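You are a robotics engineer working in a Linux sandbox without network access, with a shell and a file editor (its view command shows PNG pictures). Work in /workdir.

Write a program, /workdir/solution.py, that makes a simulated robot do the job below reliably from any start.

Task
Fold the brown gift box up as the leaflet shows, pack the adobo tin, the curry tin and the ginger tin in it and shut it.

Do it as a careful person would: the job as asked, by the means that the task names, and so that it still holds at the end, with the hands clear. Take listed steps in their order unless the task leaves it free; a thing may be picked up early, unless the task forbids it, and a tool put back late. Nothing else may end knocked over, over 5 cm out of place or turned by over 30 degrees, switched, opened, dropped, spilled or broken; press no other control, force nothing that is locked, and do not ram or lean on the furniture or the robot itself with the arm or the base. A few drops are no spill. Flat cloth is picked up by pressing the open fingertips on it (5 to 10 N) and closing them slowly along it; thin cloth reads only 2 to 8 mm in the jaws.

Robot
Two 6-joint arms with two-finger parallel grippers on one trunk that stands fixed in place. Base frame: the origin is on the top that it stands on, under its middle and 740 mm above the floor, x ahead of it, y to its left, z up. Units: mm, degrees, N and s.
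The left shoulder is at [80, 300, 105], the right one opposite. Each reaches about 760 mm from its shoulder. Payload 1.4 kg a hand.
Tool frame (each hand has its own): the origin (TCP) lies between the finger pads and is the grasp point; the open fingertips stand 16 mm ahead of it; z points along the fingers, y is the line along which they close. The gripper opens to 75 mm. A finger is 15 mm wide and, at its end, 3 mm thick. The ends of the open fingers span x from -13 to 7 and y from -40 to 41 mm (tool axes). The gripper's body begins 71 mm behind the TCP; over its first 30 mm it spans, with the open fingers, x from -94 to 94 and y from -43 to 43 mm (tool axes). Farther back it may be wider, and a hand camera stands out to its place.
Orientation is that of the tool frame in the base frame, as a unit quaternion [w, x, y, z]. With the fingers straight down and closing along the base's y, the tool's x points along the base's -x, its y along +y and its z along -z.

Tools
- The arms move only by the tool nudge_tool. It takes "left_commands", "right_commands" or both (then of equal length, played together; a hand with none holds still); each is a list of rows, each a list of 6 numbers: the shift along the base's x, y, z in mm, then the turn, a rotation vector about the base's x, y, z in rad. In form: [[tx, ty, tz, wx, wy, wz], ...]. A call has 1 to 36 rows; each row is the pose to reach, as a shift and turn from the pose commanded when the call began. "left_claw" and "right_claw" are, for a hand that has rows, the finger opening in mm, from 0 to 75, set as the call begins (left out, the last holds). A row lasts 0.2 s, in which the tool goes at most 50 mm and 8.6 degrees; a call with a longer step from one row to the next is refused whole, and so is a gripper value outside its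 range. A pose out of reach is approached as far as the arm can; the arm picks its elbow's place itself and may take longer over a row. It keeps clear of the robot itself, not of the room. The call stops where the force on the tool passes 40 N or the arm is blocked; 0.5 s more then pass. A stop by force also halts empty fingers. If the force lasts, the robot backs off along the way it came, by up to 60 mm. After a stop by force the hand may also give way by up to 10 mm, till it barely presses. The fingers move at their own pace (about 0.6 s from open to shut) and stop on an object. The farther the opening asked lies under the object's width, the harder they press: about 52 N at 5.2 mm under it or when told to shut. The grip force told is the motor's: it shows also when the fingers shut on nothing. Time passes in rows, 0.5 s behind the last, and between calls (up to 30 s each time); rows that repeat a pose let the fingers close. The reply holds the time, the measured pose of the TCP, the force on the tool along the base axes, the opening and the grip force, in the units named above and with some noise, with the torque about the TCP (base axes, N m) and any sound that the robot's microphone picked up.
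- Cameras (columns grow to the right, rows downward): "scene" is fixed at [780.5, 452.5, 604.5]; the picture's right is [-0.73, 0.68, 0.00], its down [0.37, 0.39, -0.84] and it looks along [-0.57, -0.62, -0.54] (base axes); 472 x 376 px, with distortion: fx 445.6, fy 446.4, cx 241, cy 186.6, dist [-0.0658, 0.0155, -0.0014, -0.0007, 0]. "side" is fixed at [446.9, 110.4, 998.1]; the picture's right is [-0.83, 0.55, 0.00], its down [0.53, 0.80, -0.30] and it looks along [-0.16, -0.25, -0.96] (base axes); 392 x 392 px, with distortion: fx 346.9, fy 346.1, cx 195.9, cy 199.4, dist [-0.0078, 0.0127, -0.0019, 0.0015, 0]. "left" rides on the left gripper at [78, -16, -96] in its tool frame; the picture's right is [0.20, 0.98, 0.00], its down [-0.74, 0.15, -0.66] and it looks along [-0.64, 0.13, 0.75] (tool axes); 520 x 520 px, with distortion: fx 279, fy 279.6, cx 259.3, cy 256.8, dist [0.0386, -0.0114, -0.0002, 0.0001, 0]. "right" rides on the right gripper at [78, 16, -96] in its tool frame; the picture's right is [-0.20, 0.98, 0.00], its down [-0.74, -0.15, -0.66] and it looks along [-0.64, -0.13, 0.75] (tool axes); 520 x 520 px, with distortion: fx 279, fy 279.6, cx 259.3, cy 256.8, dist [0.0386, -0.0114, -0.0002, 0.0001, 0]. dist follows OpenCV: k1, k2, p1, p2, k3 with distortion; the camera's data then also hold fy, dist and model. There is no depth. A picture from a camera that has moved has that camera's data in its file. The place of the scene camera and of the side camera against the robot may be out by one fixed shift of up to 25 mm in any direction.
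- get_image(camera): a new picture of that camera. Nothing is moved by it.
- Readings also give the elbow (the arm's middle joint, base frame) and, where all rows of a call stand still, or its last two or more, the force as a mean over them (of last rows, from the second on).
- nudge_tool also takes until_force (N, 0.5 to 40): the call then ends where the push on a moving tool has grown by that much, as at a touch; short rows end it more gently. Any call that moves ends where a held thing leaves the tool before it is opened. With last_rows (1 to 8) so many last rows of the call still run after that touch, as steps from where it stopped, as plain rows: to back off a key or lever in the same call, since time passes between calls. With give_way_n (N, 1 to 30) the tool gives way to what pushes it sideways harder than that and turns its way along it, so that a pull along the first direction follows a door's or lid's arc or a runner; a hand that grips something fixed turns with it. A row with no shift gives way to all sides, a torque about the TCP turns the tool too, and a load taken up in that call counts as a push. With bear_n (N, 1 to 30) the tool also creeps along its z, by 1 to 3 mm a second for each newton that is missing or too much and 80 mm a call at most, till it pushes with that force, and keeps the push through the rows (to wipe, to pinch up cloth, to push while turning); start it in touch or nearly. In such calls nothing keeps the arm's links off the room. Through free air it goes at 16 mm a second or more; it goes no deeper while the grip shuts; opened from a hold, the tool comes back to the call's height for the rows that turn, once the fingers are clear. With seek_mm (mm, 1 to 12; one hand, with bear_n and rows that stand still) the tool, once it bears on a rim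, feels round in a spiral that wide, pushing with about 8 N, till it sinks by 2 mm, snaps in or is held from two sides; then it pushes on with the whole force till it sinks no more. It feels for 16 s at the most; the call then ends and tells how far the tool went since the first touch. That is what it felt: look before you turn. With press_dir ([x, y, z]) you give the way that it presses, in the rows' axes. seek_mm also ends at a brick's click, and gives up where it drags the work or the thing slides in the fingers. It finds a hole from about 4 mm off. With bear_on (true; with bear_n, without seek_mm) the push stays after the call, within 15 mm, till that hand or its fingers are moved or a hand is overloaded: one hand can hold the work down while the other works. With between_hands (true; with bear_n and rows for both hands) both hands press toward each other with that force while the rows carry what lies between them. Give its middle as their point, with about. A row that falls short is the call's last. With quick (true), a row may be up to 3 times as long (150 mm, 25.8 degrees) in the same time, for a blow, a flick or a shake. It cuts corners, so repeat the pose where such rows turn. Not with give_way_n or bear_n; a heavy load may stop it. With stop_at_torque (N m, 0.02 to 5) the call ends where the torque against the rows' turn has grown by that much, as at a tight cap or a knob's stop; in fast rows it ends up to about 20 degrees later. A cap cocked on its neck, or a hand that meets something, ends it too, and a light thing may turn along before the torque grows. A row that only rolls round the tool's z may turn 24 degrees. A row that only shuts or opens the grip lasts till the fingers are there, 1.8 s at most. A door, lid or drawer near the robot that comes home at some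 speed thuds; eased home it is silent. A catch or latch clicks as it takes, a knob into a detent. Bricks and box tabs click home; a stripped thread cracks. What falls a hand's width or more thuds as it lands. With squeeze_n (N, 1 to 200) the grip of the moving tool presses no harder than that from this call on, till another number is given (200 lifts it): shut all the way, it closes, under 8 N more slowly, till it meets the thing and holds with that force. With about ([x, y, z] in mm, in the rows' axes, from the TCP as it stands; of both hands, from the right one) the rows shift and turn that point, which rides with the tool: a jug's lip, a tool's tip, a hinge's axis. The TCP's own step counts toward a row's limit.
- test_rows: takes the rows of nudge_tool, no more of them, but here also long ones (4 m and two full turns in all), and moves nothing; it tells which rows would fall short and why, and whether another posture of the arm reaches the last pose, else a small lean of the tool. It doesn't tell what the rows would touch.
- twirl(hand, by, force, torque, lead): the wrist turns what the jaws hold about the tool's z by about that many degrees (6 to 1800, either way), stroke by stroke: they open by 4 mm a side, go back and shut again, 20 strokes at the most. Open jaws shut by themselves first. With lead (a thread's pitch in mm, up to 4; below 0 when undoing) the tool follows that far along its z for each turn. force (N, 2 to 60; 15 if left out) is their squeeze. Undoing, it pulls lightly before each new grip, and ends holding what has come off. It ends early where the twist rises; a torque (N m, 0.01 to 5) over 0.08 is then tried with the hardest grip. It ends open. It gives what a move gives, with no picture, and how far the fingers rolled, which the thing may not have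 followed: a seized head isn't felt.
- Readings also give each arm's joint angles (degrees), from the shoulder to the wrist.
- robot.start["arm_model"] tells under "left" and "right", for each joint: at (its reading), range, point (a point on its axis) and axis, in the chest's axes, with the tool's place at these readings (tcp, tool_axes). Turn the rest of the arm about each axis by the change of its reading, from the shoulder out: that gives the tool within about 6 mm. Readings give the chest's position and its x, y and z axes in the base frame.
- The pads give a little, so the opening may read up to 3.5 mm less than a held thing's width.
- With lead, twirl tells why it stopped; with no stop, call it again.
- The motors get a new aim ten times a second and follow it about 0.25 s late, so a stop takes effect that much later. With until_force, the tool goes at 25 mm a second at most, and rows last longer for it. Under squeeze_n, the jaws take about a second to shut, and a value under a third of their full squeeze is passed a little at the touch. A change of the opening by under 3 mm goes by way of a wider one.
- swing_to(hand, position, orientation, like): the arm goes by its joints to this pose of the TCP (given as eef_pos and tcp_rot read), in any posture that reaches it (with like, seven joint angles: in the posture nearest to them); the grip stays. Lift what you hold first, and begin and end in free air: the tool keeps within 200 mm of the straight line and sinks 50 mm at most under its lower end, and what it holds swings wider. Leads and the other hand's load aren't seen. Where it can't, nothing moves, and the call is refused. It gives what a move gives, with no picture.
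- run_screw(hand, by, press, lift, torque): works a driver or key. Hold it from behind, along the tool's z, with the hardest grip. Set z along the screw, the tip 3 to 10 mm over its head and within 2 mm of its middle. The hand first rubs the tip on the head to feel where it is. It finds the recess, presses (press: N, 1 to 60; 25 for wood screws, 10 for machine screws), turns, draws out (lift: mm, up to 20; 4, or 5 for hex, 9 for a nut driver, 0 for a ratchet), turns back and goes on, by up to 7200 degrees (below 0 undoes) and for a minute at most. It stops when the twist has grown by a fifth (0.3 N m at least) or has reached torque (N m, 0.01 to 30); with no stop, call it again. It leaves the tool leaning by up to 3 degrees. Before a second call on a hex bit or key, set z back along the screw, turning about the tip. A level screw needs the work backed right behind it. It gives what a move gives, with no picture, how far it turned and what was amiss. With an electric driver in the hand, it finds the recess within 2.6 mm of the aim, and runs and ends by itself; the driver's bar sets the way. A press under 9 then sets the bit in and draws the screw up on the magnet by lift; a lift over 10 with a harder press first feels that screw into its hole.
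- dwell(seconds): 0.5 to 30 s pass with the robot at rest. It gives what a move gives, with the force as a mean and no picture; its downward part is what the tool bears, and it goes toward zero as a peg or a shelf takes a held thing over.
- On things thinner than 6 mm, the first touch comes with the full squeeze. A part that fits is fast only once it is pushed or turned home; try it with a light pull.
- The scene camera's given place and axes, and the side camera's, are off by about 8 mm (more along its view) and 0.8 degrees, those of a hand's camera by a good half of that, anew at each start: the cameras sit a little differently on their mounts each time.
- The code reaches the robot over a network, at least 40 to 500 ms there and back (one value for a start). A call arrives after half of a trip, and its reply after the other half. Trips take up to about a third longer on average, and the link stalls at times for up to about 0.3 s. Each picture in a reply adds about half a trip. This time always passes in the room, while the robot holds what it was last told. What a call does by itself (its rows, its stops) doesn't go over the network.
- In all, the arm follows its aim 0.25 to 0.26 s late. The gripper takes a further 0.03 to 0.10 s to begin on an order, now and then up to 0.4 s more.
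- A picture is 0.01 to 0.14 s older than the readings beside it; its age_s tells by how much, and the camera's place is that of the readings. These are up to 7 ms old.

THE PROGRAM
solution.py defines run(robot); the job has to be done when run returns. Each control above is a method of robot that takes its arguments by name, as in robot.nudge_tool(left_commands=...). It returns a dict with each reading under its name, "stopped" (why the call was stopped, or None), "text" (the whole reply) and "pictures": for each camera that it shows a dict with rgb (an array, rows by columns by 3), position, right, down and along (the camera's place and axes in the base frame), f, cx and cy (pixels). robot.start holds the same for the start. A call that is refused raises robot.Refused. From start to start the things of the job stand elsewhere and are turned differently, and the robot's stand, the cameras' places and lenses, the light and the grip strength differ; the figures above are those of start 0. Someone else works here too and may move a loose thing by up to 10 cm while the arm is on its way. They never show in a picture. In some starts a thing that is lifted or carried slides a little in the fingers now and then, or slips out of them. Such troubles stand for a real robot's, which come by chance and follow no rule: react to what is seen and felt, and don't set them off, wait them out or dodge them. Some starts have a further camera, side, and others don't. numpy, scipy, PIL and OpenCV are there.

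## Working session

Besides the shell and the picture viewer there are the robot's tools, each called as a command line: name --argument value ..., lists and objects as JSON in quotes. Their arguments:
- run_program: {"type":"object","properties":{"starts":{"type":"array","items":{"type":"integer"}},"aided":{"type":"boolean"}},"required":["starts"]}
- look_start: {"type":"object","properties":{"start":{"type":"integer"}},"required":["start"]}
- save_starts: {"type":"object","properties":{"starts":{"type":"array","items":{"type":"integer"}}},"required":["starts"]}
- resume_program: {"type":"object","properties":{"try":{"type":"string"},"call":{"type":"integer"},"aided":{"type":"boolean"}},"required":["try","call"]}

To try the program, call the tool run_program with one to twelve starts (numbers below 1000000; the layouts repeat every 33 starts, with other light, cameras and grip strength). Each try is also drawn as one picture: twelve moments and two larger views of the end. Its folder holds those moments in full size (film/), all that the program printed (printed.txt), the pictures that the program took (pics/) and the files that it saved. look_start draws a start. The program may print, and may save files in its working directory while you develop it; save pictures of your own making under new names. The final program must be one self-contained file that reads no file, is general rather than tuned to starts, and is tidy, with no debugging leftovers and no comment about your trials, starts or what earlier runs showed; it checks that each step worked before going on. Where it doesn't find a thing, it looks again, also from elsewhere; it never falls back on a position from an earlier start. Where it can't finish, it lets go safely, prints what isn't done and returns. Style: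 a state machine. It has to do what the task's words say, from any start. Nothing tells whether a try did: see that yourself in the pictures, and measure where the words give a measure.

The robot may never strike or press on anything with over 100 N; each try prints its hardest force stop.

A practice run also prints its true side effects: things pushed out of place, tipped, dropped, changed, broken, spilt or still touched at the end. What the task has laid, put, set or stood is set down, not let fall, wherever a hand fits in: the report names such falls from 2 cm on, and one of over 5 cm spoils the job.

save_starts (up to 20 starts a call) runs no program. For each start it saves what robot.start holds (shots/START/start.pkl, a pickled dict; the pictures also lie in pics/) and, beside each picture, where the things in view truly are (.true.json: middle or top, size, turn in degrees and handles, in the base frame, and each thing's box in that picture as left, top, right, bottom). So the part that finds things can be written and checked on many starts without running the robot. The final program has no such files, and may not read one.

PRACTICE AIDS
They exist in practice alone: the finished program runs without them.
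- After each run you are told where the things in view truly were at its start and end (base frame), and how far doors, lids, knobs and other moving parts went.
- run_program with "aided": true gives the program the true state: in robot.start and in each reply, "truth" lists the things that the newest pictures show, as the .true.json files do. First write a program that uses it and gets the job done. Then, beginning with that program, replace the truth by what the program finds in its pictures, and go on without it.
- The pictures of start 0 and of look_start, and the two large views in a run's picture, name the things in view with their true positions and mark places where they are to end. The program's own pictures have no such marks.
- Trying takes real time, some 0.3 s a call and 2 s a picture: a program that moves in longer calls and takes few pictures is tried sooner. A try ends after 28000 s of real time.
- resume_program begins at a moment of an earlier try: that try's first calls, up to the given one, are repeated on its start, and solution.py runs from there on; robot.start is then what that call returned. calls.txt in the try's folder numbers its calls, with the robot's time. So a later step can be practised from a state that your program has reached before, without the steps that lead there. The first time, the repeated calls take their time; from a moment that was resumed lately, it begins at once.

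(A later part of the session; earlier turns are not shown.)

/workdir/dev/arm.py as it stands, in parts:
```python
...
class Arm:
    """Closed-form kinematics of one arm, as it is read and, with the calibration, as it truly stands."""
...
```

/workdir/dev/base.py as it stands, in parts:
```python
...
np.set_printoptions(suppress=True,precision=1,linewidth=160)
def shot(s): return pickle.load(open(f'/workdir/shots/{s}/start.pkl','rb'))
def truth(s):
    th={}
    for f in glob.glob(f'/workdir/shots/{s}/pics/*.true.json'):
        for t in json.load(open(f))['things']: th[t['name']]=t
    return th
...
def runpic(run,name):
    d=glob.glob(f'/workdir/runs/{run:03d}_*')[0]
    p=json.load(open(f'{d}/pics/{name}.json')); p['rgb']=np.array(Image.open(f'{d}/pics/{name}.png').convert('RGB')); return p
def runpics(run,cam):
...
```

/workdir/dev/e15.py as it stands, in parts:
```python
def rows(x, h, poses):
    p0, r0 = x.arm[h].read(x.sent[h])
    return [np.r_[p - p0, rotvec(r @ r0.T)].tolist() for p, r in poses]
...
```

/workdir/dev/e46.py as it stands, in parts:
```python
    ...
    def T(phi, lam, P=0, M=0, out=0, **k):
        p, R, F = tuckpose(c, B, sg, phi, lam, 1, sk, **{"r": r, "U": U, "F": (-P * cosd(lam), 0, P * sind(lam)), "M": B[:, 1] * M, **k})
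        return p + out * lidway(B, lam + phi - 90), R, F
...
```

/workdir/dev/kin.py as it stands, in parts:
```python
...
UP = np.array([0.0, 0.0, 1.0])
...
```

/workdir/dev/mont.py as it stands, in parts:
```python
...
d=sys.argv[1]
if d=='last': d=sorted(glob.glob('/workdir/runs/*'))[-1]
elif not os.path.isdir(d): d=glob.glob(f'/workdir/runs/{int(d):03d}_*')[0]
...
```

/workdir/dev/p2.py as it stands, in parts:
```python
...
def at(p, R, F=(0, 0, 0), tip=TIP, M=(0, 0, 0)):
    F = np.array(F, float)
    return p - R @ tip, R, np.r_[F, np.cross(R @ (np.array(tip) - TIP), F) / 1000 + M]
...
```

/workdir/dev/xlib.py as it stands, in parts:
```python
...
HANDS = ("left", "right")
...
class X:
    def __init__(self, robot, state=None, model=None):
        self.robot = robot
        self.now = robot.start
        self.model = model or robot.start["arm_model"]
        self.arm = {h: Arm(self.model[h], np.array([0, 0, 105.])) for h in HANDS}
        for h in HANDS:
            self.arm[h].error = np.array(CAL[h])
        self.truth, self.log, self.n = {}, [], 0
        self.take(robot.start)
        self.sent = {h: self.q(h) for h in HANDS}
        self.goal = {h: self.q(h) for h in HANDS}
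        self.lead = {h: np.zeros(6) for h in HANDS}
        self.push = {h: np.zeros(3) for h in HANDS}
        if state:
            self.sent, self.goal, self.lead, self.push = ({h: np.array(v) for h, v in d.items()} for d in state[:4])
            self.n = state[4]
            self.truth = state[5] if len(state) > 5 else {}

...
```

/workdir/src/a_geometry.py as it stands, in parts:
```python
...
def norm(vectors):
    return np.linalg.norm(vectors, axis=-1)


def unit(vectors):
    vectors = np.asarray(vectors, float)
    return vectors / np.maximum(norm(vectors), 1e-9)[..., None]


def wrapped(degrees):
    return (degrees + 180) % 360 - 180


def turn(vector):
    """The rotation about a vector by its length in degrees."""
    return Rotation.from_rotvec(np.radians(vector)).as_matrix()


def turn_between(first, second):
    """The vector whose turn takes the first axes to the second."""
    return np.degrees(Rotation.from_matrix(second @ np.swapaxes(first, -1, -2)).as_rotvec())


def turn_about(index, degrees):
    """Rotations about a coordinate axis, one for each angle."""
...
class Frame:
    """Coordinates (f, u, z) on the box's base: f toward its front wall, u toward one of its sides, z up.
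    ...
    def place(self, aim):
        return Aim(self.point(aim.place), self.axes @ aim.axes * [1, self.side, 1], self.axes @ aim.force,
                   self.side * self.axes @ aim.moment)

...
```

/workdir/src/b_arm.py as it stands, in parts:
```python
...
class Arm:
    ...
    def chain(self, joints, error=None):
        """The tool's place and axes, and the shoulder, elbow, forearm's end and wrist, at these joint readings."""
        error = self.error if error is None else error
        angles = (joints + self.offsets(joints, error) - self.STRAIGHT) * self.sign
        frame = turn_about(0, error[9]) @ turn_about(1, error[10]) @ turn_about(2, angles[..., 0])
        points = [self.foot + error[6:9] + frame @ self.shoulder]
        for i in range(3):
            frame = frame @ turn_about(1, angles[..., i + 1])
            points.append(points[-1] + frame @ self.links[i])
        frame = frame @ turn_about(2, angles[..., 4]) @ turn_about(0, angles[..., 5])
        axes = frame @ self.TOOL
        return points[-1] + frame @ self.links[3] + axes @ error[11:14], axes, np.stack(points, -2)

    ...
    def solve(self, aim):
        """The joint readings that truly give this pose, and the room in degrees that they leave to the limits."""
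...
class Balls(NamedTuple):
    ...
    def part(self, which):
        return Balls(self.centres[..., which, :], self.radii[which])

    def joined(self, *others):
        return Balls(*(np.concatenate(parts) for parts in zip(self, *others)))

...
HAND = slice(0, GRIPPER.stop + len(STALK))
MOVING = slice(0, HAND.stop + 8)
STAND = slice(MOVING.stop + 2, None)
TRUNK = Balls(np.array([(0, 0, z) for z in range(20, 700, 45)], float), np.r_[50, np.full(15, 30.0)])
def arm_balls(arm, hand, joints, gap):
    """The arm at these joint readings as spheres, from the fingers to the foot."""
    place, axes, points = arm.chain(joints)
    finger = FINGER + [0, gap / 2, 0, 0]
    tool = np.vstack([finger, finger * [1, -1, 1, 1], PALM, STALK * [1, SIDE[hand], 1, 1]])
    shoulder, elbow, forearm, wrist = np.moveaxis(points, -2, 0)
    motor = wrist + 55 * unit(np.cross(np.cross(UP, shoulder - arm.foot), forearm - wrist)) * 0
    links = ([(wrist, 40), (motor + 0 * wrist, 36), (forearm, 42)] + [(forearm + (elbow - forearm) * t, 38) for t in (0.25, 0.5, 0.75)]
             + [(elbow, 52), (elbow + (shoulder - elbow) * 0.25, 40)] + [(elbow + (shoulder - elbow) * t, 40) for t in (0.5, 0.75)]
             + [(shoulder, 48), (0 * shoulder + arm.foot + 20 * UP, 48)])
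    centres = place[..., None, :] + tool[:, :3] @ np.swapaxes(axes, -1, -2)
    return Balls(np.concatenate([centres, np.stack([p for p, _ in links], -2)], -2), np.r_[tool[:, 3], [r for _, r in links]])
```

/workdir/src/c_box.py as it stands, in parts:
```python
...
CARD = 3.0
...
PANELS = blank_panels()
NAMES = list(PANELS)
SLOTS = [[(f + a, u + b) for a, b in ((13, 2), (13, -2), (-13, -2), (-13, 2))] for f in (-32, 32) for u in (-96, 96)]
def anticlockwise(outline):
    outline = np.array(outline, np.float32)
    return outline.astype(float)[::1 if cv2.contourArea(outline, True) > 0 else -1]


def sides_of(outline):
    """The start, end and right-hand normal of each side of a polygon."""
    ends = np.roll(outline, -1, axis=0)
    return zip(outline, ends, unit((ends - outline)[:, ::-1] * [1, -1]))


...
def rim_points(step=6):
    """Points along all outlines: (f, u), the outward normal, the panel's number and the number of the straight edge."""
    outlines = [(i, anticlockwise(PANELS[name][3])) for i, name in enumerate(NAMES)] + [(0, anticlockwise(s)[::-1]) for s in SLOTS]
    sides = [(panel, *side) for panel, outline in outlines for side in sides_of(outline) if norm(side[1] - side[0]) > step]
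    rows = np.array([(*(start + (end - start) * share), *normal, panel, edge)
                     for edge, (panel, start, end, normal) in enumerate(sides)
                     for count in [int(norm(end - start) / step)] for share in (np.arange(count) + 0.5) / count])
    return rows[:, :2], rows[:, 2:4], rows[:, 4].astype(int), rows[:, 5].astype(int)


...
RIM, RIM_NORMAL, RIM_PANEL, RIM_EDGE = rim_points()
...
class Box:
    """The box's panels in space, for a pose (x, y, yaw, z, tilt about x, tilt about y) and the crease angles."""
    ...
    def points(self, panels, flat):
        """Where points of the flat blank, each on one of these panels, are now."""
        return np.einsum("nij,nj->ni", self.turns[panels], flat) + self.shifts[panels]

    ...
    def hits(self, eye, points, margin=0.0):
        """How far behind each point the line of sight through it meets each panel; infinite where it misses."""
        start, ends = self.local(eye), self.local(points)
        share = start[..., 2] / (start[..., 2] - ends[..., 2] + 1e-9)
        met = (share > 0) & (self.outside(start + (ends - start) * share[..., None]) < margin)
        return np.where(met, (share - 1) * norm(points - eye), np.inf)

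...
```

View /workdir/tmp/a.png

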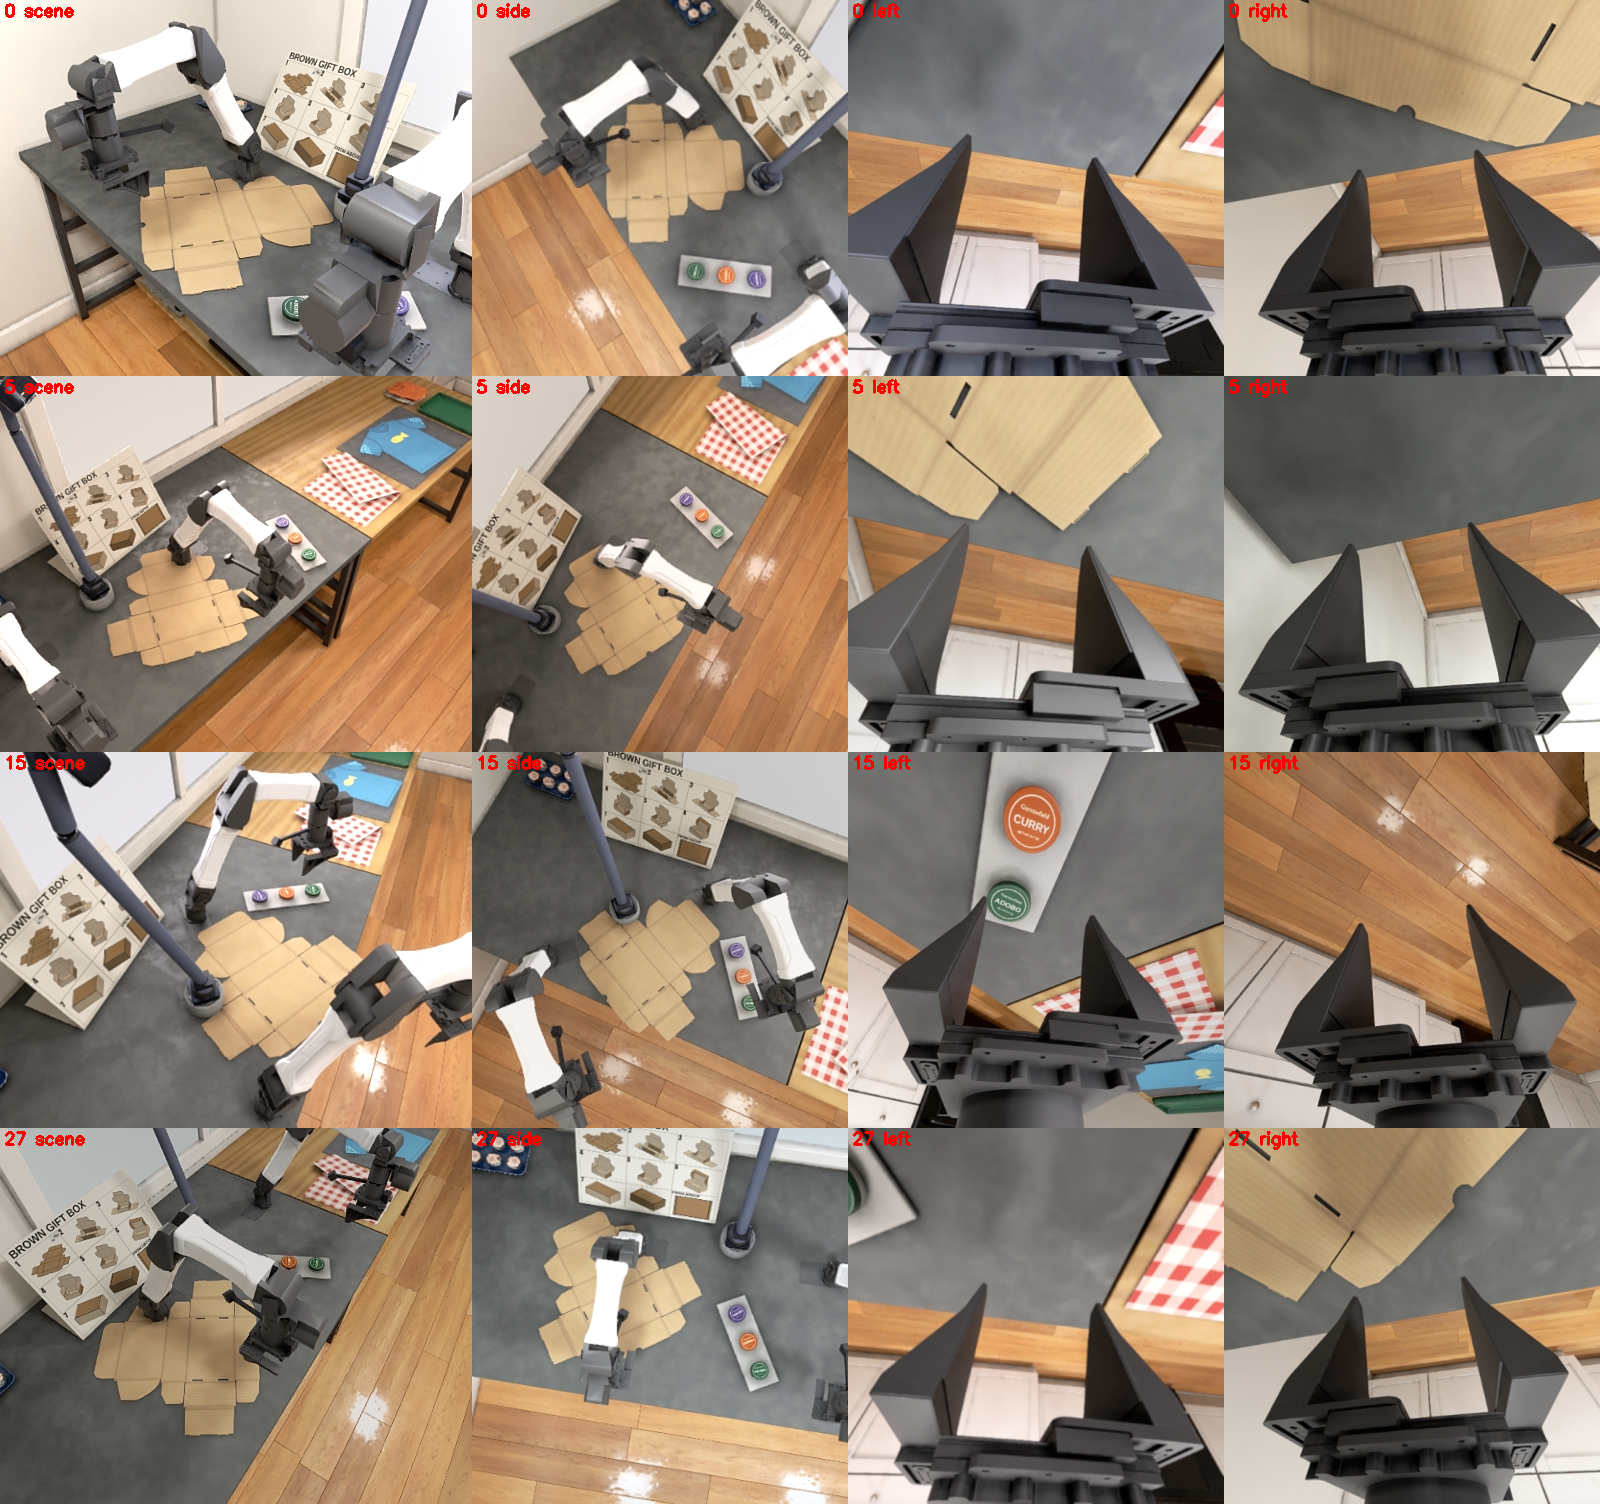

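```bash
cd /workdir; python3 - <<'E'
import pickle,glob
L=pickle.load(open('runs/082_start24/log.pkl','rb'))
for e in L['log'][:60]:
    if e['kind']=='nudge': r=e['reply']; print({k:v for k,v in r.items() if k not in('truth','text')}); print(r['text'][:900]); break
for e in L['log']:
    if 'pic' in e['kind']: r=e['reply']; print(r.keys(), r['text'][:300]); print(r['truth'][0]); print([t for t in r['truth'] if 'now' in t][:1]); break
# gaps when gripping
for run in (37,38,43,45,58,59,67,69,82):
    for l in open(glob.glob(f'runs/{run:03d}_*')[0]+'/printed.txt'):
        if any(w in l for w in ('grip','hold','shut',' tin','!!')): print(run,l[:110].rstrip())
E
grep -h "short\|STOPPED" runs/*/printed.txt | cut -c1-220 | sed -E 's/[0-9]+/N/g' | sort | uniq -c | sort -rn | head -20
```

```text
{'stopped': None, 'clock': 787.5, 'left_eef_pos': [307.8, -19.4, 114.5], 'left_tcp_rot': [0.702, -0.034, 0.711, -0.037], 'left_wrist_force': [-0.4, -3.5, -1.3], 'left_mean force': [0.3, -3.0, -1.36], 'left_wrist_torque': [0.05, 0.0, 0.03], 'left_finger_gap': 16.1, 'left_grasp_force': 0.0, 'left_joint angles': [75.4, 15.6, 0.0, 138.9, -61.8, 165.0, 8.4], 'left_elbow': [83.3, 210.6, 356.6], 'right_eef_pos': [410.8, -264.1, 92.8], 'right_tcp_rot': [0.153, 0.006, 0.961, 0.231], 'right_wrist_force': [0.0, -1.1, 2.4], 'right_mean force': [-0.05, -0.91, 1.97], 'right_wrist_torque': [0.02, 0.01, 0.08], 'right_finger_gap': 0.0, 'right_grasp_force': 44.6, 'right_joint angles': [-6.9, 12.6, 0.0, 101.5, 50.0, 61.6, -2.2], 'right_elbow': [137.7, -306.3, 362.0], "right joints allow a turn about the tool's z of": [120.0, -120.0], 'chest position': [-0.2, -0.0, 105.0], 'chest axes': [[1.0, 0.0, 0.0], [0.0, 1.0, 0.0], [0.0, 0.0, 1.0]]}
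clock: 787.5
left_eef_pos: [307.8, -19.4, 114.5]
left_tcp_rot: [0.702, -0.034, 0.711, -0.037]
left_wrist_force: [-0.4, -3.5, -1.3]
left_mean force: [0.3, -3.0, -1.36]
left_wrist_torque: [0.05, 0.0, 0.03]
left_finger_gap: 16.1
left_grasp_force: 0.0
left_joint angles: [75.4, 15.6, 0.0, 138.9, -61.8, 165.0, 8.4]
left_elbow: [83.3, 210.6, 356.6]
right_eef_pos: [410.8, -264.1, 92.8]
right_tcp_rot: [0.153, 0.006, 0.961, 0.231]
right_wrist_force: [0.0, -1.1, 2.4]
right_mean force: [-0.05, -0.91, 1.97]
right_wrist_torque: [0.02, 0.01, 0.08]
right_finger_gap: 0.0
right_grasp_force: 44.6
right_joint angles: [-6.9, 12.6, 0.0, 101.5, 50.0, 61.6, -2.2]
right_elbow: [137.7, -306.3, 362.0]
right joints allow a turn about the tool's z of: [120.0, -120.0]
chest position: [-0.2, -0.0, 105.0]
chest axes: [[1.0, 0.0, 0.0], [0.0, 1.0, 0.0], [0.0, 0.0, 1.0]]
dict_keys(['stopped', 'text', 'taken', 'truth']) taken
{'name': 'brown gift box', 'centre': [385.0, -141.0, 2.0], 'size': [206.0, 128.0, 3.0], 'yaw': -92.0, 'tilt': 0, 'foot_top_z': [0.0, 3.0]}
[{'name': 'brown gift box tuck flap', 'centre': [303.0, -139.0, 119.0], 'handles': [[284.0, -138.0, 127.0]], 'moves': 'turns', 'axis': [-0.03, -1.0, 0.0], 'pivot': [330.0, -140.0, 107.0], 'now': -4.2, 'shut_open': [90.0, 0.0]}]
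37 40 grip r tip=[ 105.4 -125.9   30.6] err=[ 3.2  2.7 11.5] rot=[ 1. -1. -0.] gap=2 box 398,-215,3 y96 t1 bw=-1
38 50 regrip r tip=[  85.2 -100.3   24.4] err=[-1.3  4.7  4.6] rot=[1. 0. 0.] gap=2 box 330,-207,2 y94 t0 lfe=78
43 65 N grip r tip=[66.5  0.2 28.9] err=[-5.5 -1.6 -7.1] rot=[-0.  2. -1.] gap=2 box 310,-200,9 y92 t5 bw=3 fw=83
45 86 grip l tip=[-188.9  -92.    64.4] err=[-3.7 -2.7 -4. ] rot=[-1. -1.  1.] gap=2 box 360,-209,6 y-74 t4 bw=16
58    !! 211 ['heard: click, click']
59 234 hold l tip=[  22.6 -101.8   20.4] err=[ 1.6 -0.3  0.4] rot=[-0. -0. -0.] gap=8 box 378,-168,2 y-115 t0 bw=
59 284 shut r tip=[-1.4 97.2 29.6] err=[-0.9 -2.7  3.6] rot=[-0.  0.  0.] gap=8 box 383,-168,2 y-114 t0 bw=85 fw=
67 314 adobo tin l tip=[15.8 53.3  6.1] err=[ 0.8 -3.  -0.7] rot=[-1. -0.  0.] gap=50 box 314,-150,2 y-92 t0 bw=8
67 327 curry tin l tip=[-8.  -2.1  4.8] err=[ 3.  -4.6 -1.6] rot=[-1. -0.  0.] gap=50 box 309,-150,2 y-92 t0 bw=8
67 340 ginger tin l tip=[ 16.9 -55.1   4.3] err=[ 1.9 -3.8 -1.9] rot=[-1. -0.  0.] gap=49 box 310,-150,2 y-92 t0
67 351 hold l tip=[  19.6 -100.9   21.4] err=[3.7 0.1 0.2] rot=[ 0. -1.  0.] gap=8 box 360,-151,2 y-131 t0 bw=85
67 356 wing grip r tip=[-69.2 118.2 111.3] err=[ 3.8 -1.8  1.3] rot=[ 0. -1. -0.] gap=2 box 360,-151,2 y-131 t0 b
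67    !! 362 ["d as far as the arm can: row 10 (row 10: the arm would meet the robot's body; short by 9.0 mm and
67    !! 364 ["ed as far as the arm can: row 1 (row 1: the arm would meet the robot's body; short by 16.0 mm and
69 351 hold l tip=[  19.  -102.2   23.6] err=[ 2.3 -3.2  2. ] rot=[-1. -0.  0.] gap=8 box 360,-149,2 y-108 t0 bw=
69 367 gripped l tip=[ -67.7 -121.1  150.2] err=[0.5 0.  2.6] rot=[ 1.  0. -0.] gap=2 box 358,-151,2 y-107 t0 bw=
69 393 flap grip l tip=[ 80.6 -69.6 161.2] err=[-0.5 -0.8 -1.5] rot=[-0. -0.  0.] gap=0 box 387,-169,2 y-104 t0 b
69 416 shut l tip=[ 15.6 -25.5 146.5] err=[-1.5  0.5 -3.5] rot=[-0. -0. -0.] gap=0 box 370,-158,2 y-99 t0 bw=91 f
82 399 holder r tip=[-32.5 102.9  67.1] err=[ 2.5  5.9 -0.9] rot=[ 1. -1. -1.] gap=0 box 385,-141,2 y-92 t0 bw=91
82 404 flap grip l tip=[ 91.1 -74.8 117.2] err=[ 1.9 -0.9 -1.4] rot=[-1. -1. -1.] gap=2 box 387,-139,4 y-92 t1 bw
      4    !! N ["ed as far as the arm can: row N (row N: the arm would meet the robot's body; short by N.N mm and N.N degrees)"]
      3 STOPPED N stopped in row N (right hand): the force on the tool passed its limit at N N (the readings are from after the stop); the commanded pose is now the measured one
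      3 STOPPED N stopped in row N (right hand): the force on the tool changed by as much as was asked; the commanded pose now lies on the row's line, as far along as the tool got
      3    !! N ["left hand out of reach, approached as far as the arm can: row N (row N: the arm would meet the robot's body; short by N.N mm and N.N degrees)"]
      3    !! N ["hed as far as the arm can: row N (row N: the arm would meet the robot's body; short by N.N mm and N.N degrees)"]
      2 N left hand would fall short: row N (row N: the arm would meet the other arm; short by N.N mm and N.N degrees; another posture of the arm reaches the last pose)
      2    !! N ["d as far as the arm can: row N (row N: the arm would meet the robot's body; short by N.N mm and N.N degrees)"]
      1 {'stopped': None, 'text': 'left hand would fall short: row N, N (row N: joint N at its end (N is at the shoulder); short by N.N mm and N.N degrees; no clear posture reaches the last pose from here)', 'left hand would fa
      1 {'stopped': None, 'text': "right hand would fall short: row N, N (row N: the arm would meet the robot's body; short by N.N mm and N.N degrees; no clear posture reaches the last pose from here; it does with the tool t
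      1 {'stopped': None, 'left hand would fall short': 'row N (row N: the arm would meet the other arm; short by N.N mm and N.N degrees; another posture of the arm reaches the last pose)', 'right hand would fall short': 'row N
      1 right hand would fall short: row N, N, N, N, N, N, N (row N: the arm would meet the other arm; short by N.N mm and N.N degrees; another posture of the arm reaches the last pose)
      1 right hand would fall short: row N (row N: the arm would meet the other arm; short by N.N mm and N.N degrees; another posture of the arm reaches the last pose)
      1 STOPPED stopped in row N (left hand): the force on the tool changed by as much as was asked; the commanded pose now lies on the row's line, as far along as the tool got
      1 STOPPED N stopped in row N (right hand): the force on the tool passed its limit at N N (the readings are from after the stop) (hand on the other arm); the commanded pose is now the measured one
      1 STOPPED N stopped in row N (right hand): the arm was blocked (hand on something outside); the commanded pose is now the measured one
      1 STOPPED N stopped in row N (left hand): the held thing left the tool; the commanded pose is now the measured one
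      1 STOPPED N stopped in row N (left hand): the force on the tool passed its limit at N N (the readings are from after the stop); the commanded pose is now the measured one
      1 STOPPED N stopped in row N (left hand): the force on the tool changed by as much as was asked; the commanded pose now lies on the row's line, as far along as the tool got
      1 STOPPED N stopped in row N (left hand): the arm was blocked (hand on something outside); the commanded pose is now the measured one
      1 STOPPED N stopped in row N (left hand): the arm was blocked (arm near the other arm); the commanded pose is now the measured one
```

```bash
cd /workdir; python3 - <<'E'
import re
p='src/b_arm.py'; s=open(p).read()
s=s.replace('''        """The tool's place and axes, and the shoulder, elbow, forearm's end and wrist, at these joint readings."""''','''        """The tool's place and axes, and the shoulder, elbow, forearm's end, wrist and wrist motor, at these readings."""''')
s=s.replace('''        frame = frame @ turn_about(2, angles[..., 4]) @ turn_about(0, angles[..., 5])
        axes = frame @ self.TOOL
        return points[-1] + frame @ self.links[3] + axes @ error[11:14], axes, np.stack(points, -2)''','''        points.append(points[3] + 55 * frame[..., 2])
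        frame = frame @ turn_about(2, angles[..., 4]) @ turn_about(0, angles[..., 5])
        axes = frame @ self.TOOL
        return points[3] + frame @ self.links[3] + axes @ error[11:14], axes, np.stack(points, -2)''')
s=s.replace('''    shoulder, elbow, forearm, wrist = np.moveaxis(points, -2, 0)
    motor = wrist + 55 * unit(np.cross(np.cross(UP, shoulder - arm.foot), forearm - wrist)) * 0
    links = ([(wrist, 40), (motor + 0 * wrist, 36), (forearm, 42)] + [(forearm + (elbow - forearm) * t, 38) for t in (0.25, 0.5, 0.75)]
             + [(elbow, 52), (elbow + (shoulder - elbow) * 0.25, 40)] + [(elbow + (shoulder - elbow) * t, 40) for t in (0.5, 0.75)]
             + [(shoulder, 48), (0 * shoulder + arm.foot + 20 * UP, 48)])
''','''    shoulder, elbow, forearm, wrist, motor = np.moveaxis(points, -2, 0)
    quarters = (0.25, 0.5, 0.75)
    links = [(wrist, 40), (motor, 38), (forearm, 42), *((forearm + (elbow - forearm) * t, 38) for t in quarters), (elbow, 52),
             *((elbow + (shoulder - elbow) * t, 40) for t in quarters), (shoulder, 48),
             (np.broadcast_to(arm.foot + 25 * UP, shoulder.shape), 48)]
''')
s=s.replace('''MOVING = slice(0, HAND.stop + 8)
STAND = slice(MOVING.stop + 2, None)''','''MOVING = slice(0, HAND.stop + 8)
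STAND = slice(MOVING.stop, None)''')
open(p,'w').write(s)
p='src/c_box.py'; s=open(p).read()
s=re.sub(r'SLOTS = .*\n','',s)
s=s.replace('''    outlines = [(i, anticlockwise(PANELS[name][3])) for i, name in enumerate(NAMES)] + [(0, anticlockwise(s)[::-1]) for s in SLOTS]
    sides = [(panel, *side) for panel, outline in outlines for side in sides_of(outline) if norm(side[1] - side[0]) > step]
''','''    sides = [(panel, *side) for panel, (*_, outline) in enumerate(PANELS.values())
             for side in sides_of(anticlockwise(outline)) if norm(side[1] - side[0]) > step]
''')
open(p,'w').write(s)
E
cat > src/d_world.py <<'E'


# ------------------------------------------------------------------------------------------------------------- seeing

def ramp(values, low, high):
    return np.clip((values - low) / (high - low), 0, 1)


def warmth(colours):
    """How surely colours are those of card or wood, and not of the grey table or the robot."""
    red, green, blue = np.moveaxis(colours + 8, -1, 0)
    return ramp(np.log(red / blue), 0.16, 0.32) * ramp(np.log(green / blue), 0.03, 0.12) * ramp(red, 35, 60)


def cardness(colours):
    """How surely colours are those of lit card, which is yellower than the floor."""
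    red, green, blue = np.moveaxis(colours + 8, -1, 0)
    return warmth(colours) * ramp(0.9 * np.log(green / blue) - np.log(red / green), -0.05, 0.03)


class View:
    """A picture, its lens and its camera's pose as given and as estimated, with the robot's shape at that time."""

    def __init__(self, camera, picture, joints, robot):
        self.camera, self.joints, self.robot = camera, joints, robot
        self.image = cv2.GaussianBlur(np.asarray(picture["rgb"], np.float32), (0, 0), 0.7)
        axes = np.column_stack([picture["right"], picture["down"], picture["along"]])
        self.given = self.eye = Aim(np.array(picture["position"], float), Rotation.from_matrix(axes).as_matrix())
        self.matrix = np.array([[picture["f"], 0, picture["cx"]], [0, picture.get("fy", picture["f"]), picture["cy"]], [0, 0, 1.0]])
        self.dist = np.array(picture.get("dist", np.zeros(5)), float)

    def depths(self, points):
        return (points - self.eye.place) @ self.eye.axes[:, 2]

    def project(self, points):
        local = (points - self.eye.place) @ self.eye.axes
        x, y = np.moveaxis(local[..., :2] / np.maximum(local[..., 2:], 1), -1, 0)
        square = np.minimum(x * x + y * y, 2)
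        k1, k2, p1, p2, k3 = self.dist
        gain = 1 + square * (k1 + square * (k2 + square * k3))
        bent = np.stack([x * gain + 2 * p1 * x * y + p2 * (square + 2 * x * x), y * gain + 2 * p2 * x * y + p1 * (square + 2 * y * y)], -1)
        return bent * np.diag(self.matrix)[:2] + self.matrix[:2, 2]

    def on_plane(self, pixels, height):
        flat = cv2.undistortPoints(np.reshape(pixels, (-1, 1, 2)).astype(float), self.matrix, self.dist)[:, 0]
        rays = np.c_[flat, np.ones(len(flat))] @ self.eye.axes.T
        return self.eye.place + rays * ((height - self.eye.place[2]) / np.minimum(rays[:, 2:], -1e-3))

    def frames(self, points, border=4):
        pixels = self.project(points)
        return (self.depths(points) > 30) & (pixels > border).all(-1) & (pixels < np.array(self.image.shape[1::-1]) - border).all(-1)

    def shows(self, points):
        """Whether points are in the picture and not behind the robot."""
        rays = np.reshape(points - self.eye.place, (-1, 3))
        toward = self.robot.centres - self.eye.place
        along = unit(rays) @ toward.T
        covered = (along > 0) & (along < norm(rays)[:, None] + self.robot.radii) & (norm(toward) ** 2 - along ** 2 < self.robot.radii ** 2)
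        return self.frames(points) & ~covered.any(1).reshape(points.shape[:-1])

    def sample(self, pixels, image=None):
        """The picture's values at these pixels, given in rows."""
        grid = np.reshape(pixels, (-1, pixels.shape[-2], 2)).astype(np.float32)
        values = cv2.remap(self.image if image is None else image, grid, None, cv2.INTER_LINEAR, borderMode=cv2.BORDER_REPLICATE)
        return values.reshape(pixels.shape[:-1] + values.shape[2:])


class Outline:
    """The points of the box's rims that should show as edges in a view."""

    def __init__(self, view, box, panels=None):
        eye = view.eye.place
        chosen = np.flatnonzero(np.isin(RIM_PANEL, RIM_PANEL if panels is None else panels))
        upper = box.local(eye)[RIM_PANEL[chosen], 0, 2] > 0
        points = box.points(RIM_PANEL[chosen], np.c_[RIM[chosen], CARD * upper])
        shown = view.shows(points)
        chosen, points = chosen[shown], points[shown]
        turns = box.turns[RIM_PANEL[chosen]]
        outward = np.einsum("nij,nj->ni", turns[..., :2], RIM_NORMAL[chosen])
        along = np.cross(turns[..., 2], outward)
        aside = np.cross(along, unit(points - eye))
        aside *= np.sign((aside * outward).sum(1))[:, None]
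        millimetres = view.depths(points) / view.matrix[0, 0]
        stride = unit(aside) * (2.5 + 1.5 * millimetres)[:, None]
        inside, beyond = (box.hits(eye, points + sign * stride).min(0) for sign in (-1, 1))
        steep = abs((unit(points - eye) * turns[..., 2]).sum(1))
        own = abs(inside) < 4 + norm(stride) / np.maximum(steep, 0.15)
        keep = own & (beyond > 10) & (norm(aside) > 0.3)
        self.points, self.millimetres, self.free = points[keep], millimetres[keep], np.isinf(beyond[keep])
        self.panels, self.edges = RIM_PANEL[chosen][keep], RIM_EDGE[chosen][keep]
        self.pixels = view.project(self.points)
        self.normals = unit(view.project(self.points + along[keep]) - self.pixels)[:, ::-1] * [1, -1]
        self.normals *= np.sign(((view.project(self.points + stride[keep]) - self.pixels) * self.normals).sum(1))[:, None]
        self.slopes = ((view.project(self.points[:, None] + np.eye(3)) - self.pixels[:, None]) * self.normals[:, None]).sum(-1)
        self.noise = np.hypot(0.45, 0.6 / self.millimetres)
        self.shares = np.where(self.free, 1, 0.4) * np.minimum(1, 3 / np.bincount(self.edges)[self.edges])

    def candidates(self, view, reach, count=4):
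        """The offsets in pixels and the weights of the likeliest card edges on each point's normal."""
        steps = np.arange(-reach - 3, reach + 4)
        tangents = self.normals[:, None, ::-1] * [1, -1]
        grid = self.pixels[:, None] + self.normals[:, None] * steps[:, None]
        before, middle, after = (view.sample(grid + shift * tangents) for shift in (-1.5, 0, 1.5))
        colours = (before + middle + after) / 3
        across = norm(colours[:, 2:] - colours[:, :-2]) / 2
        contrast = (across - norm(after - before)[:, 1:-1] / 3) / (norm(colours[:, 1:-1]) + 40)
        left, centre, right = across[:, 1:-3], across[:, 2:-2], across[:, 3:-1]
        warm = warmth(colours)
        weights = ((centre > left) & (centre >= right)) * ramp(contrast[:, 2:-2], 0.012, 0.07) * warm[:, :-6]
        weights *= np.where(self.free[:, None], 1 - 0.6 * warm[:, 6:], 0.6)
        offsets = steps[3:-3] + (left - right) / np.minimum(2 * (left + right - 2 * centre), -1e-6)
        best = np.argsort(-weights, axis=1)[:, :count]
        return np.take_along_axis(np.clip(offsets, -reach, reach), best, 1), np.take_along_axis(weights, best, 1)

    def likelihoods(self, view):
        """How well each point lies on an edge, from 0 to 1."""
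        offsets, weights = self.candidates(view, 6)
        return (ramp(weights, 0, 0.3) * np.exp(-(offsets / (1 + 2 * self.noise[:, None])) ** 2)).max(1)


def best_alignment(effects, offsets, weights, outline, starts, blurs):
    """Finds the standard normal variables whose effects bring most points onto edges, from several starts."""
    variables = starts
    for blur in blurs:
        noise = np.hypot(outline.noise, blur)
        misses = offsets - (variables @ effects.T)[..., None]
        fits = weights * np.exp(-0.5 * (misses / (1.5 * noise[:, None])) ** 2)
        total = fits.sum(-1) + 0.03
        trust = fits.sum(-1) / total * outline.shares / noise ** 2
        targets = (fits * offsets).sum(-1) / (total - 0.03 + 1e-9)
        scores = np.log(total) @ np.sqrt(outline.shares) - 0.5 * (variables ** 2).sum(1)
        weighted = np.swapaxes(effects * trust[..., None], 1, 2)
        variables = np.linalg.solve(weighted @ effects + np.eye(effects.shape[1]), weighted @ targets[..., None])[..., 0]
    best = scores.argmax()
    return variables[best], trust[best]


class World:
    """One Gaussian estimate of the arms' errors, the cameras' errors, the box's pose and its crease angles."""
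    ARM_SPREAD = [1.2, 1.2, 1.2, 2.2, 2.2, 2.2, 7, 7, 3, 0.4, 0.4, 1, 1, 1.5, 0.7, 0.7, 0.7, 0.5]
    PARTS = {"left arm": ARM_SPREAD, "right arm": ARM_SPREAD,
             "left": [5] * 3 + [0.6] * 3, "right": [5] * 3 + [0.6] * 3,
             "scene": [16] * 3 + [0.9] * 3, "side": [16] * 3 + [0.9] * 3,
             "shake": [0.7] * 3 + [0.15] * 3,
             "pose": [0, 0, 0, 0.1, 0.02, 0.02], "creases": [0.2] * len(NAMES)}

    def __init__(self, arms):
        self.arms = arms
        spread = np.concatenate(list(self.PARTS.values()))
        ends = np.cumsum([len(part) for part in self.PARTS.values()])
        self.at = {name: np.arange(end - len(part), end) for (name, part), end in zip(self.PARTS.items(), ends)}
        self.mean, self.covariance = np.zeros(len(spread)), np.diag(spread ** 2)
        self.random = np.random.default_rng(0)

    def set_mean(self, mean):
        self.mean = mean
        for hand in HANDS:
            self.arms[hand].error = mean[self.at[hand + " arm"]]

    def reset(self, indices, values, spreads):
        self.mean[indices] = values
        self.covariance[indices] = self.covariance[:, indices] = 0
        self.covariance[indices, indices] = np.square(spreads)

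    @property
    def pose(self):
        return self.mean[self.at["pose"][:3]]

    def box(self):
        return Box(self.mean[self.at["pose"]], self.mean[self.at["creases"]])

    def angle(self, name):
        return self.mean[self.at["creases"][NAMES.index(name)]]

    def expect_pose(self, pose, spread, rocking=0.3):
        """The box is now near this pose, to so many millimetres; it may stand off level by so many degrees."""
        self.reset(self.at["pose"], [*pose, 0, 0, 0], [spread, spread, 0.4 * spread, 1.2 * rocking, rocking, rocking])

    def expect_angles(self, angles, spread):
        self.reset(self.at["creases"][[NAMES.index(name) for name in angles]], list(angles.values()), [spread] * len(angles))

    def eye(self, view, mean):
        """The camera's true pose for these values."""
        error, eye = mean[self.at[view.camera]], view.given
        if view.camera not in HANDS:
            return Aim(eye.place + error[:3], turn(error[3:]) @ eye.axes)
        arm, error = self.arms[view.camera], error + mean[self.at["shake"]]
        read, true = arm.read(view.joints), arm.true(view.joints, mean[self.at[view.camera + " arm"]])
        return Aim(true.place + true.axes @ ((eye.place - read.place) @ read.axes + error[:3]),
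                   true.axes @ turn(error[3:]) @ read.axes.T @ eye.axes)

    def orient(self, view):
        view.eye = self.eye(view, self.mean)
        return view

    def eye_motions(self, view):
        """The shift and the turn in radians of the camera for a unit change of each value."""
        motions, eye = np.zeros((6, len(self.mean))), self.eye(view, self.mean)
        parts = [view.camera] + ([view.camera + " arm", "shake"] if view.camera in HANDS else [])
        for index in np.concatenate([self.at[part] for part in parts]):
            moved = self.eye(view, self.mean + 0.1 * (np.arange(len(self.mean)) == index))
            motions[:, index] = np.r_[moved.place - eye.place, np.radians(turn_between(eye.axes, moved.axes))] / 0.1
        return motions

    def effects(self, view, outline, eye_motions):
        """How far each point of an outline moves along its normal for a unit change of each value."""
        effects = -np.c_[outline.slopes, np.cross(outline.points - view.eye.place, outline.slopes)] @ eye_motions
        own = np.r_[self.at["pose"], self.at["creases"]]
        effects[:, own] = np.einsum("nvi,ni->nv", self.box().motions(outline.panels, outline.points), outline.slopes)
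        return effects

    def root(self):
        values, vectors = np.linalg.eigh(self.covariance)
        return vectors * np.sqrt(np.maximum(values, 0))

    def correct(self, view, least=0.45):
        """Fits the box's outline to a picture and keeps the result if it is good; gives the share of points that fit."""
        self.reset(self.at["shake"], 0, self.PARTS["shake"])
        prior, root, eye_motions = self.mean.copy(), self.root(), self.eye_motions(view)
        variables = np.zeros(len(prior))
        for starts, widest in ((48, 70), (6, 12), (1, 5)):
            outline = Outline(self.orient(view), self.box())
            if outline.free.sum() < 8:
                self.set_mean(prior)
                return None
            effects = self.effects(view, outline, eye_motions) @ root
            basis = np.linalg.svd(effects, full_matrices=False)[2][:24].T
            reach = int(min(widest, 4 + 2.5 * np.percentile(norm(effects), 90)))
            offsets, weights = outline.candidates(view, reach)
            guesses = variables @ basis + self.random.normal(size=(starts, basis.shape[1])) * np.linspace(0, reach > 12 or 0.3, starts)[:, None]
            found, trust = best_alignment(effects @ basis, offsets + (effects @ variables)[:, None], weights, outline, guesses,
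                                          np.r_[np.geomspace(reach / 4, 0.3, 8), 0, 0])
            variables = basis @ found
            self.set_mean(prior + root @ variables)
        outline = Outline(self.orient(view), self.box())
        fit = outline.likelihoods(view)[outline.free].mean() if outline.free.any() else 0
        if fit < least:
            self.set_mean(prior)
        else:
            self.covariance = root @ np.linalg.solve(effects.T @ (effects * trust[:, None]) + np.eye(len(prior)), root.T)
        return fit

    def measure(self, effects, misses, noise):
        gain = np.linalg.solve(effects @ self.covariance @ effects.T + noise ** 2 * np.eye(len(misses)), effects @ self.covariance).T
        self.set_mean(self.mean + gain @ misses)
        self.covariance = self.covariance - gain @ effects @ self.covariance

    def search(self, views, poses):
        """The pose, near one of these, at which the box best covers what looks like card in the views."""
        box, home = self.box(), Frame(self.pose)
        probes = []
        for view in map(self.orient, views):
            outline = Outline(view, box, hidden_too=True)
            probes.append((view, cardness(view.image), outline))
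        return probes
E
```

```text
(no output)
```

```bash
cd /workdir; python3 - <<'E'
p='src/d_world.py'; s=open(p).read()
s=s[:s.index('    def search(self')]
s+='''    def search(self, views, centre, spread):
        """The pose within a spread of a centre at which the box best covers what looks like card in the views."""
        box, home, probes = self.box(), Frame(self.pose), []
        inner, outer = (box.points(RIM_PANEL[::3], np.c_[RIM + RIM_NORMAL * mm, np.zeros(len(RIM))][::3]) for mm in (-8, 14))
        for view in map(self.orient, views):
            beside = outer[np.isinf(box.hits(view.eye.place, outer, 6).min(0))]
            points = (np.vstack([inner, beside]) - home.origin) @ home.axes
            signs = np.r_[np.full(len(inner), 1 / len(inner)), np.full(len(beside), -1 / len(beside))]
            probes.append((view, points, signs, (cardness(view.image) - 0.5) * view.uncovered()))
        poses = centre + self.random.uniform(-1, 1, (5000, 3)) * spread
        for scatter in (14, 9, 5, 3, 0):
            frames, scores = Frame(poses), 0
            for view, points, signs, image in probes:
                moved = frames.origin[:, None] + points @ np.swapaxes(frames.axes, 1, 2)
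                scores = scores + (view.sample(view.project(moved), image) * view.frames(moved)) @ signs
            best = poses[np.argsort(-scores)[:25]]
            poses = np.vstack([best, np.repeat(best, 20, 0) + self.random.normal(size=(500, 3)) * [1, 1, 0.35] * scatter])
        return best[0]

    def sight_fingertips(self, views):
        """Finds the open fingertips in a hand's pictures, which tells how its camera sits; gives whether they were found."""
        view = self.orient(views[-1])
        lit = np.max([(seen.image[..., 0] - seen.image[..., 2]) for seen in views], axis=0)
        tips = np.array([[6, -39, 16], [6, 39, 16]])
        found = []
        for column, row in view.project(self.on_tool(view, tips)).astype(int):
            patch = lit[max(row - 45, 0):row + 60, max(column - 50, 0):column + 50]
            ground = np.median(patch[:12])
            _, blobs = cv2.connectedComponents((patch < 0.55 * ground).astype(np.uint8))
            finger = blobs == np.bincount(blobs[-1], blobs[-1] > 0).argmax()
            top = finger.any(1).argmax()
            if ground < 30 or top < 4:
                return False
            found.append([np.nonzero(finger[top:top + 2])[1].mean() + max(column - 50, 0), top - 0.5 + max(row - 45, 0)])
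        self.reset(self.at["shake"], 0, self.PARTS["shake"])
        for _ in range(2):
            prior, covariance = self.mean.copy(), self.covariance
            points = self.on_tool(self.orient(view), tips)
            slopes = np.swapaxes(view.project(points[:, None] + np.eye(3)) - view.project(points)[:, None], 1, 2).reshape(4, 3)
            effects = -np.c_[slopes, np.cross(np.repeat(points, 2, 0) - view.eye.place, slopes)] @ self.eye_motions(view)
            effects[:, np.setdiff1d(range(len(prior)), self.at[view.camera])] = 0
            self.measure(effects, (found - view.project(points)).ravel(), 1.0)
        return True

    def on_tool(self, view, points):
        tool = self.arms[view.camera].true(view.joints)
        return tool.place + points @ tool.axes.T
'''
s=s.replace('''    def sample(self, pixels, image=None):''','''    def uncovered(self):
        """An image that is 1 where the robot does not hide the table."""
        height, width = self.image.shape[:2]
        grid = np.mgrid[4:height:8, 4:width:8][::-1].transpose(1, 2, 0)
        return cv2.resize(self.shows(self.on_plane(grid, 0)).reshape(grid.shape[:2]).astype(np.float32), (width, height))

    def sample(self, pixels, image=None):''')
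open(p,'w').write(s)
E
cat > dev/load.py <<'E'
import sys,os,pickle,json,glob,time
for _f in sorted(glob.glob('/workdir/src/*.py')): exec(compile(open(_f).read(),_f,'exec'))
np.set_printoptions(suppress=True,precision=1,linewidth=180)
from PIL import Image
def shot(s): return pickle.load(open(f'/workdir/shots/{s}/start.pkl','rb'))
def truth(s):
    th={}
    for f in glob.glob(f'/workdir/shots/{s}/pics/*.true.json'):
        for t in json.load(open(f))['things']: th[t['name']]=t
    return th
def rundir(run): return sorted(glob.glob('/workdir/runs/*'))[run] if run<0 else glob.glob(f'/workdir/runs/{run:03d}_*')[0]
def runpic(run,name):
    d=rundir(run); p=json.load(open(f'{d}/pics/{name}.json')); p['rgb']=np.array(Image.open(f'{d}/pics/{name}.png').convert('RGB')); return p
def runlog(run): return pickle.load(open(rundir(run)+'/log.pkl','rb'))
def drawn(world,view,scale=1,box=None):
    im=cv2.resize(np.clip(view.image,0,255).astype(np.uint8)[...,::-1],None,fx=scale,fy=scale,interpolation=cv2.INTER_CUBIC).copy()
    o=Outline(world.orient(view),box or world.box())
    if len(o.points):
        for p,l,f in zip(o.pixels,o.likelihoods(view),o.free):
            cv2.circle(im,tuple(((p+.5)*scale*4-2).round().astype(int)),5,((0,200,0) if f else (255,160,0)) if l>.4 else (0,0,255),-1,cv2.LINE_AA,2)
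    return im
def sheet(ims,cols,w=400,labels=None,name='a'):
    ims=[cv2.resize(i,(w,int(w*i.shape[0]/i.shape[1])),interpolation=cv2.INTER_AREA) for i in ims]; h=max(i.shape[0] for i in ims)
    for i,l in zip(ims,labels or []): cv2.putText(i,str(l),(4,16),0,.55,(0,0,255),2)
    ims=[np.pad(i,((0,h-i.shape[0]),(0,0),(0,0))) for i in ims]
    while len(ims)%cols: ims.append(ims[0]*0)
    cv2.imwrite(f'/workdir/tmp/{name}.png',np.vstack([np.hstack(ims[i:i+cols]) for i in range(0,len(ims),cols)]))
def startviews(S):
    arms={h:Arm(S['arm_model'][h],np.array(S['chest position'])) for h in HANDS}; w=World(arms)
    q={h:np.array(S[h+'_joint angles'])[Arm.JOINTS] for h in HANDS}; views={}
    for c,p in S['pictures'].items():
        balls=TRUNK.joined(*[arm_balls(arms[h],h,q[h],75).part(GRIPPER if h==c else slice(None)) for h in HANDS])
        views[c]=View(c,p,q.get(c),balls)
    return w,views
E
cat > tmp/t1.py <<'E'
exec(open('dev/load.py').read())
ims=[];lab=[]
for s in (map(int,sys.argv[2:]) if len(sys.argv)>2 else range(33)):
    S=shot(s); w,V=startviews(S); b=truth(s)['brown gift box']; T=np.r_[b['centre'][:2],b['yaw']]
    cams=[c for c in sys.argv[1].split(',')]
    t=time.time(); w.expect_pose((280,0,90),20,0.02); p=w.search([V[c] for c in cams],np.array([290,0,180]),np.array([170,450,180])); t1=time.time()-t
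    w.expect_pose(p,25,0.02); fits=[w.correct(V[c]) for c in cams+['left','right']]; t2=time.time()-t-t1
    e=lambda p: np.r_[(p-T)[:2],wrapped(p[2]-T[2])]
    print(s,e(p),e(w.pose),[f and round(f,2) for f in fits],f'{t1:.1f}s {t2:.1f}s')
    for c in ('scene','side','left','right'): ims.append(drawn(w,V[c],2)); lab.append(f'{s} {c}')
sheet(ims[:16],4,400,lab)
E
python3 tmp/t1.py side,scene
```

```text
0 [-10.7   9.5  -0.2] [-6.6  1.5  0.4] [np.float64(0.92), np.float64(0.91), None, np.float64(0.93)] 1.0s 0.1s
1 [ 5.8 20.3 -0.1] [-4.8 14.6  0.3] [np.float64(0.91), np.float64(0.89), None, np.float64(0.91)] 0.8s 0.1s
2 [-4.7 -1.8 -0.3] [ 6.3  8.3 -0.7] [np.float64(0.9), np.float64(0.85), None, np.float64(0.89)] 0.9s 0.1s
3 [ -7.3 -20.9   1. ] [-4.1 -7.7  1. ] [np.float64(0.89), np.float64(0.71), None, np.float64(0.9)] 0.8s 0.1s
4 [14.8  3.3 -0.1] [5.4 3.  0.2] [np.float64(0.9), np.float64(0.87), None, np.float64(0.94)] 0.9s 0.1s
5 [  7.3 -12.   -0.5] [-1.2  2.7 -0.6] [np.float64(0.92), np.float64(0.91), np.float64(0.83), None] 0.8s 0.1s
6 [-0.4 18.1  0.3] [ 0.8  9.8 -0.3] [np.float64(0.9), np.float64(0.79), None, np.float64(0.9)] 0.8s 0.1s
7 [-17.5   7.8   0.9] [-4.7 10.8  0.8] [np.float64(0.9), np.float64(0.85), None, np.float64(0.9)] 0.9s 0.1s
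8 [11.4 -5.9  0.3] [ 9.7 -0.7  0.4] [np.float64(0.9), np.float64(0.85), None, np.float64(0.9)] 0.8s 0.1s
9 [-12.8 -11.5   0.7] [-17.1  -6.4   0.5] [np.float64(0.88), np.float64(0.89), np.float64(0.98), None] 0.9s 0.1s
10 [10.2  4.9 -0.1] [ 5.7 -2.5 -0.1] [np.float64(0.88), np.float64(0.9), None, np.float64(0.92)] 0.8s 0.1s
11 [-17.3 -28.4   0.5] [-1.2 -2.9 -0.6] [np.float64(0.83), np.float64(0.89), None, np.float64(0.54)] 0.8s 0.1s
12 [  5.1 -24.8   0.1] [ 11.4 -15.4  -0. ] [np.float64(0.86), np.float64(0.89), np.float64(0.85), None] 0.7s 0.1s
13 [-6.4 -2.1  0.7] [-3.5  6.2  0.1] [np.float64(0.85), np.float64(0.71), None, np.float64(0.88)] 0.8s 0.1s
14 [-17.5  -3.7  -0.1] [-5.6  1.6 -0. ] [np.float64(0.87), np.float64(0.9), np.float64(0.85), None] 0.8s 0.1s
15 [21.5  5.9  0.2] [15.4 16.4 -0.2] [np.float64(0.89), np.float64(0.85), None, None] 0.8s 0.1s
16 [-6.4  1.2 -1.3] [-1.4 -9.6  0.4] [np.float64(0.88), np.float64(0.92), np.float64(0.76), None] 0.9s 0.1s
17 [-12.1  17.2  -1.1] [ 2.1  6.3 -0.6] [np.float64(0.9), np.float64(0.85), None, np.float64(0.79)] 0.8s 0.1s
18 [ 5.6  1.6 -1. ] [-1.4 -2.4 -0.7] [np.float64(0.88), np.float64(0.91), np.float64(0.99), None] 0.8s 0.1s
19 [-46.   11.4   0.9] [-4.2  1.8 -0.6] [np.float64(0.8), np.float64(0.9), None, np.float64(0.87)] 0.8s 0.1s
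20 [-13.6  23.9  -0.7] [-7.7  1.9 -0.1] [np.float64(0.8), np.float64(0.82), np.float64(0.9), None] 0.8s 0.1s
21 [-18.2   6.3   0.2] [-13.5  11.7   0.8] [np.float64(0.88), np.float64(0.91), None, np.float64(0.89)] 0.9s 0.1s
22 [-8.9  4.3 -0.8] [-13.7   8.3  -0.5] [np.float64(0.87), np.float64(0.86), None, np.float64(0.99)] 0.8s 0.1s
23 [19.7 14.5  0.6] [13.4 10.4 -0.1] [np.float64(0.9), np.float64(0.79), None, np.float64(0.9)] 0.8s 0.1s
24 [-12.   12.9  -0.2] [-9.8 -1.9 -0.4] [np.float64(0.9), np.float64(0.93), None, np.float64(0.81)] 0.8s 0.1s
25 [-4.1 22.1 -0.1] [-3.6  2.9  0.2] [np.float64(0.83), np.float64(0.91), np.float64(0.84), None] 0.8s 0.1s
26 [-6.   8.4 -0.6] [1.8 5.3 0.1] [np.float64(0.9), np.float64(0.92), None, np.float64(0.87)] 0.8s 0.1s
27 [11.3 -4.6 -0.3] [ 1.8  1.1 -0.5] [np.float64(0.89), np.float64(0.9), None, np.float64(0.93)] 0.8s 0.1s
28 [-11.8  -3.7  -0.5] [-13.2 -10.   -0.7] [np.float64(0.88), np.float64(0.86), np.float64(0.94), None] 0.9s 0.1s
29 [21.  11.5  0.5] [ 1.3 10.8  0.1] [np.float64(0.88), np.float64(0.88), np.float64(0.77), None] 0.8s 0.1s
30 [  5.8 -20.6  -1. ] [ 6.3 -2.2 -0.3] [np.float64(0.9), np.float64(0.86), None, np.float64(0.9)] 0.8s 0.1s
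31 [ 7.5 -8.3  0.1] [  4.2 -13.1   0.2] [np.float64(0.82), np.float64(0.92), np.float64(0.9), None] 0.8s 0.1s
32 [-10.6  -6.3  -0.1] [-2.5 -1.6  0.2] [np.float64(0.9), np.float64(0.91), np.float64(0.9), None] 0.8s 0.1s
```

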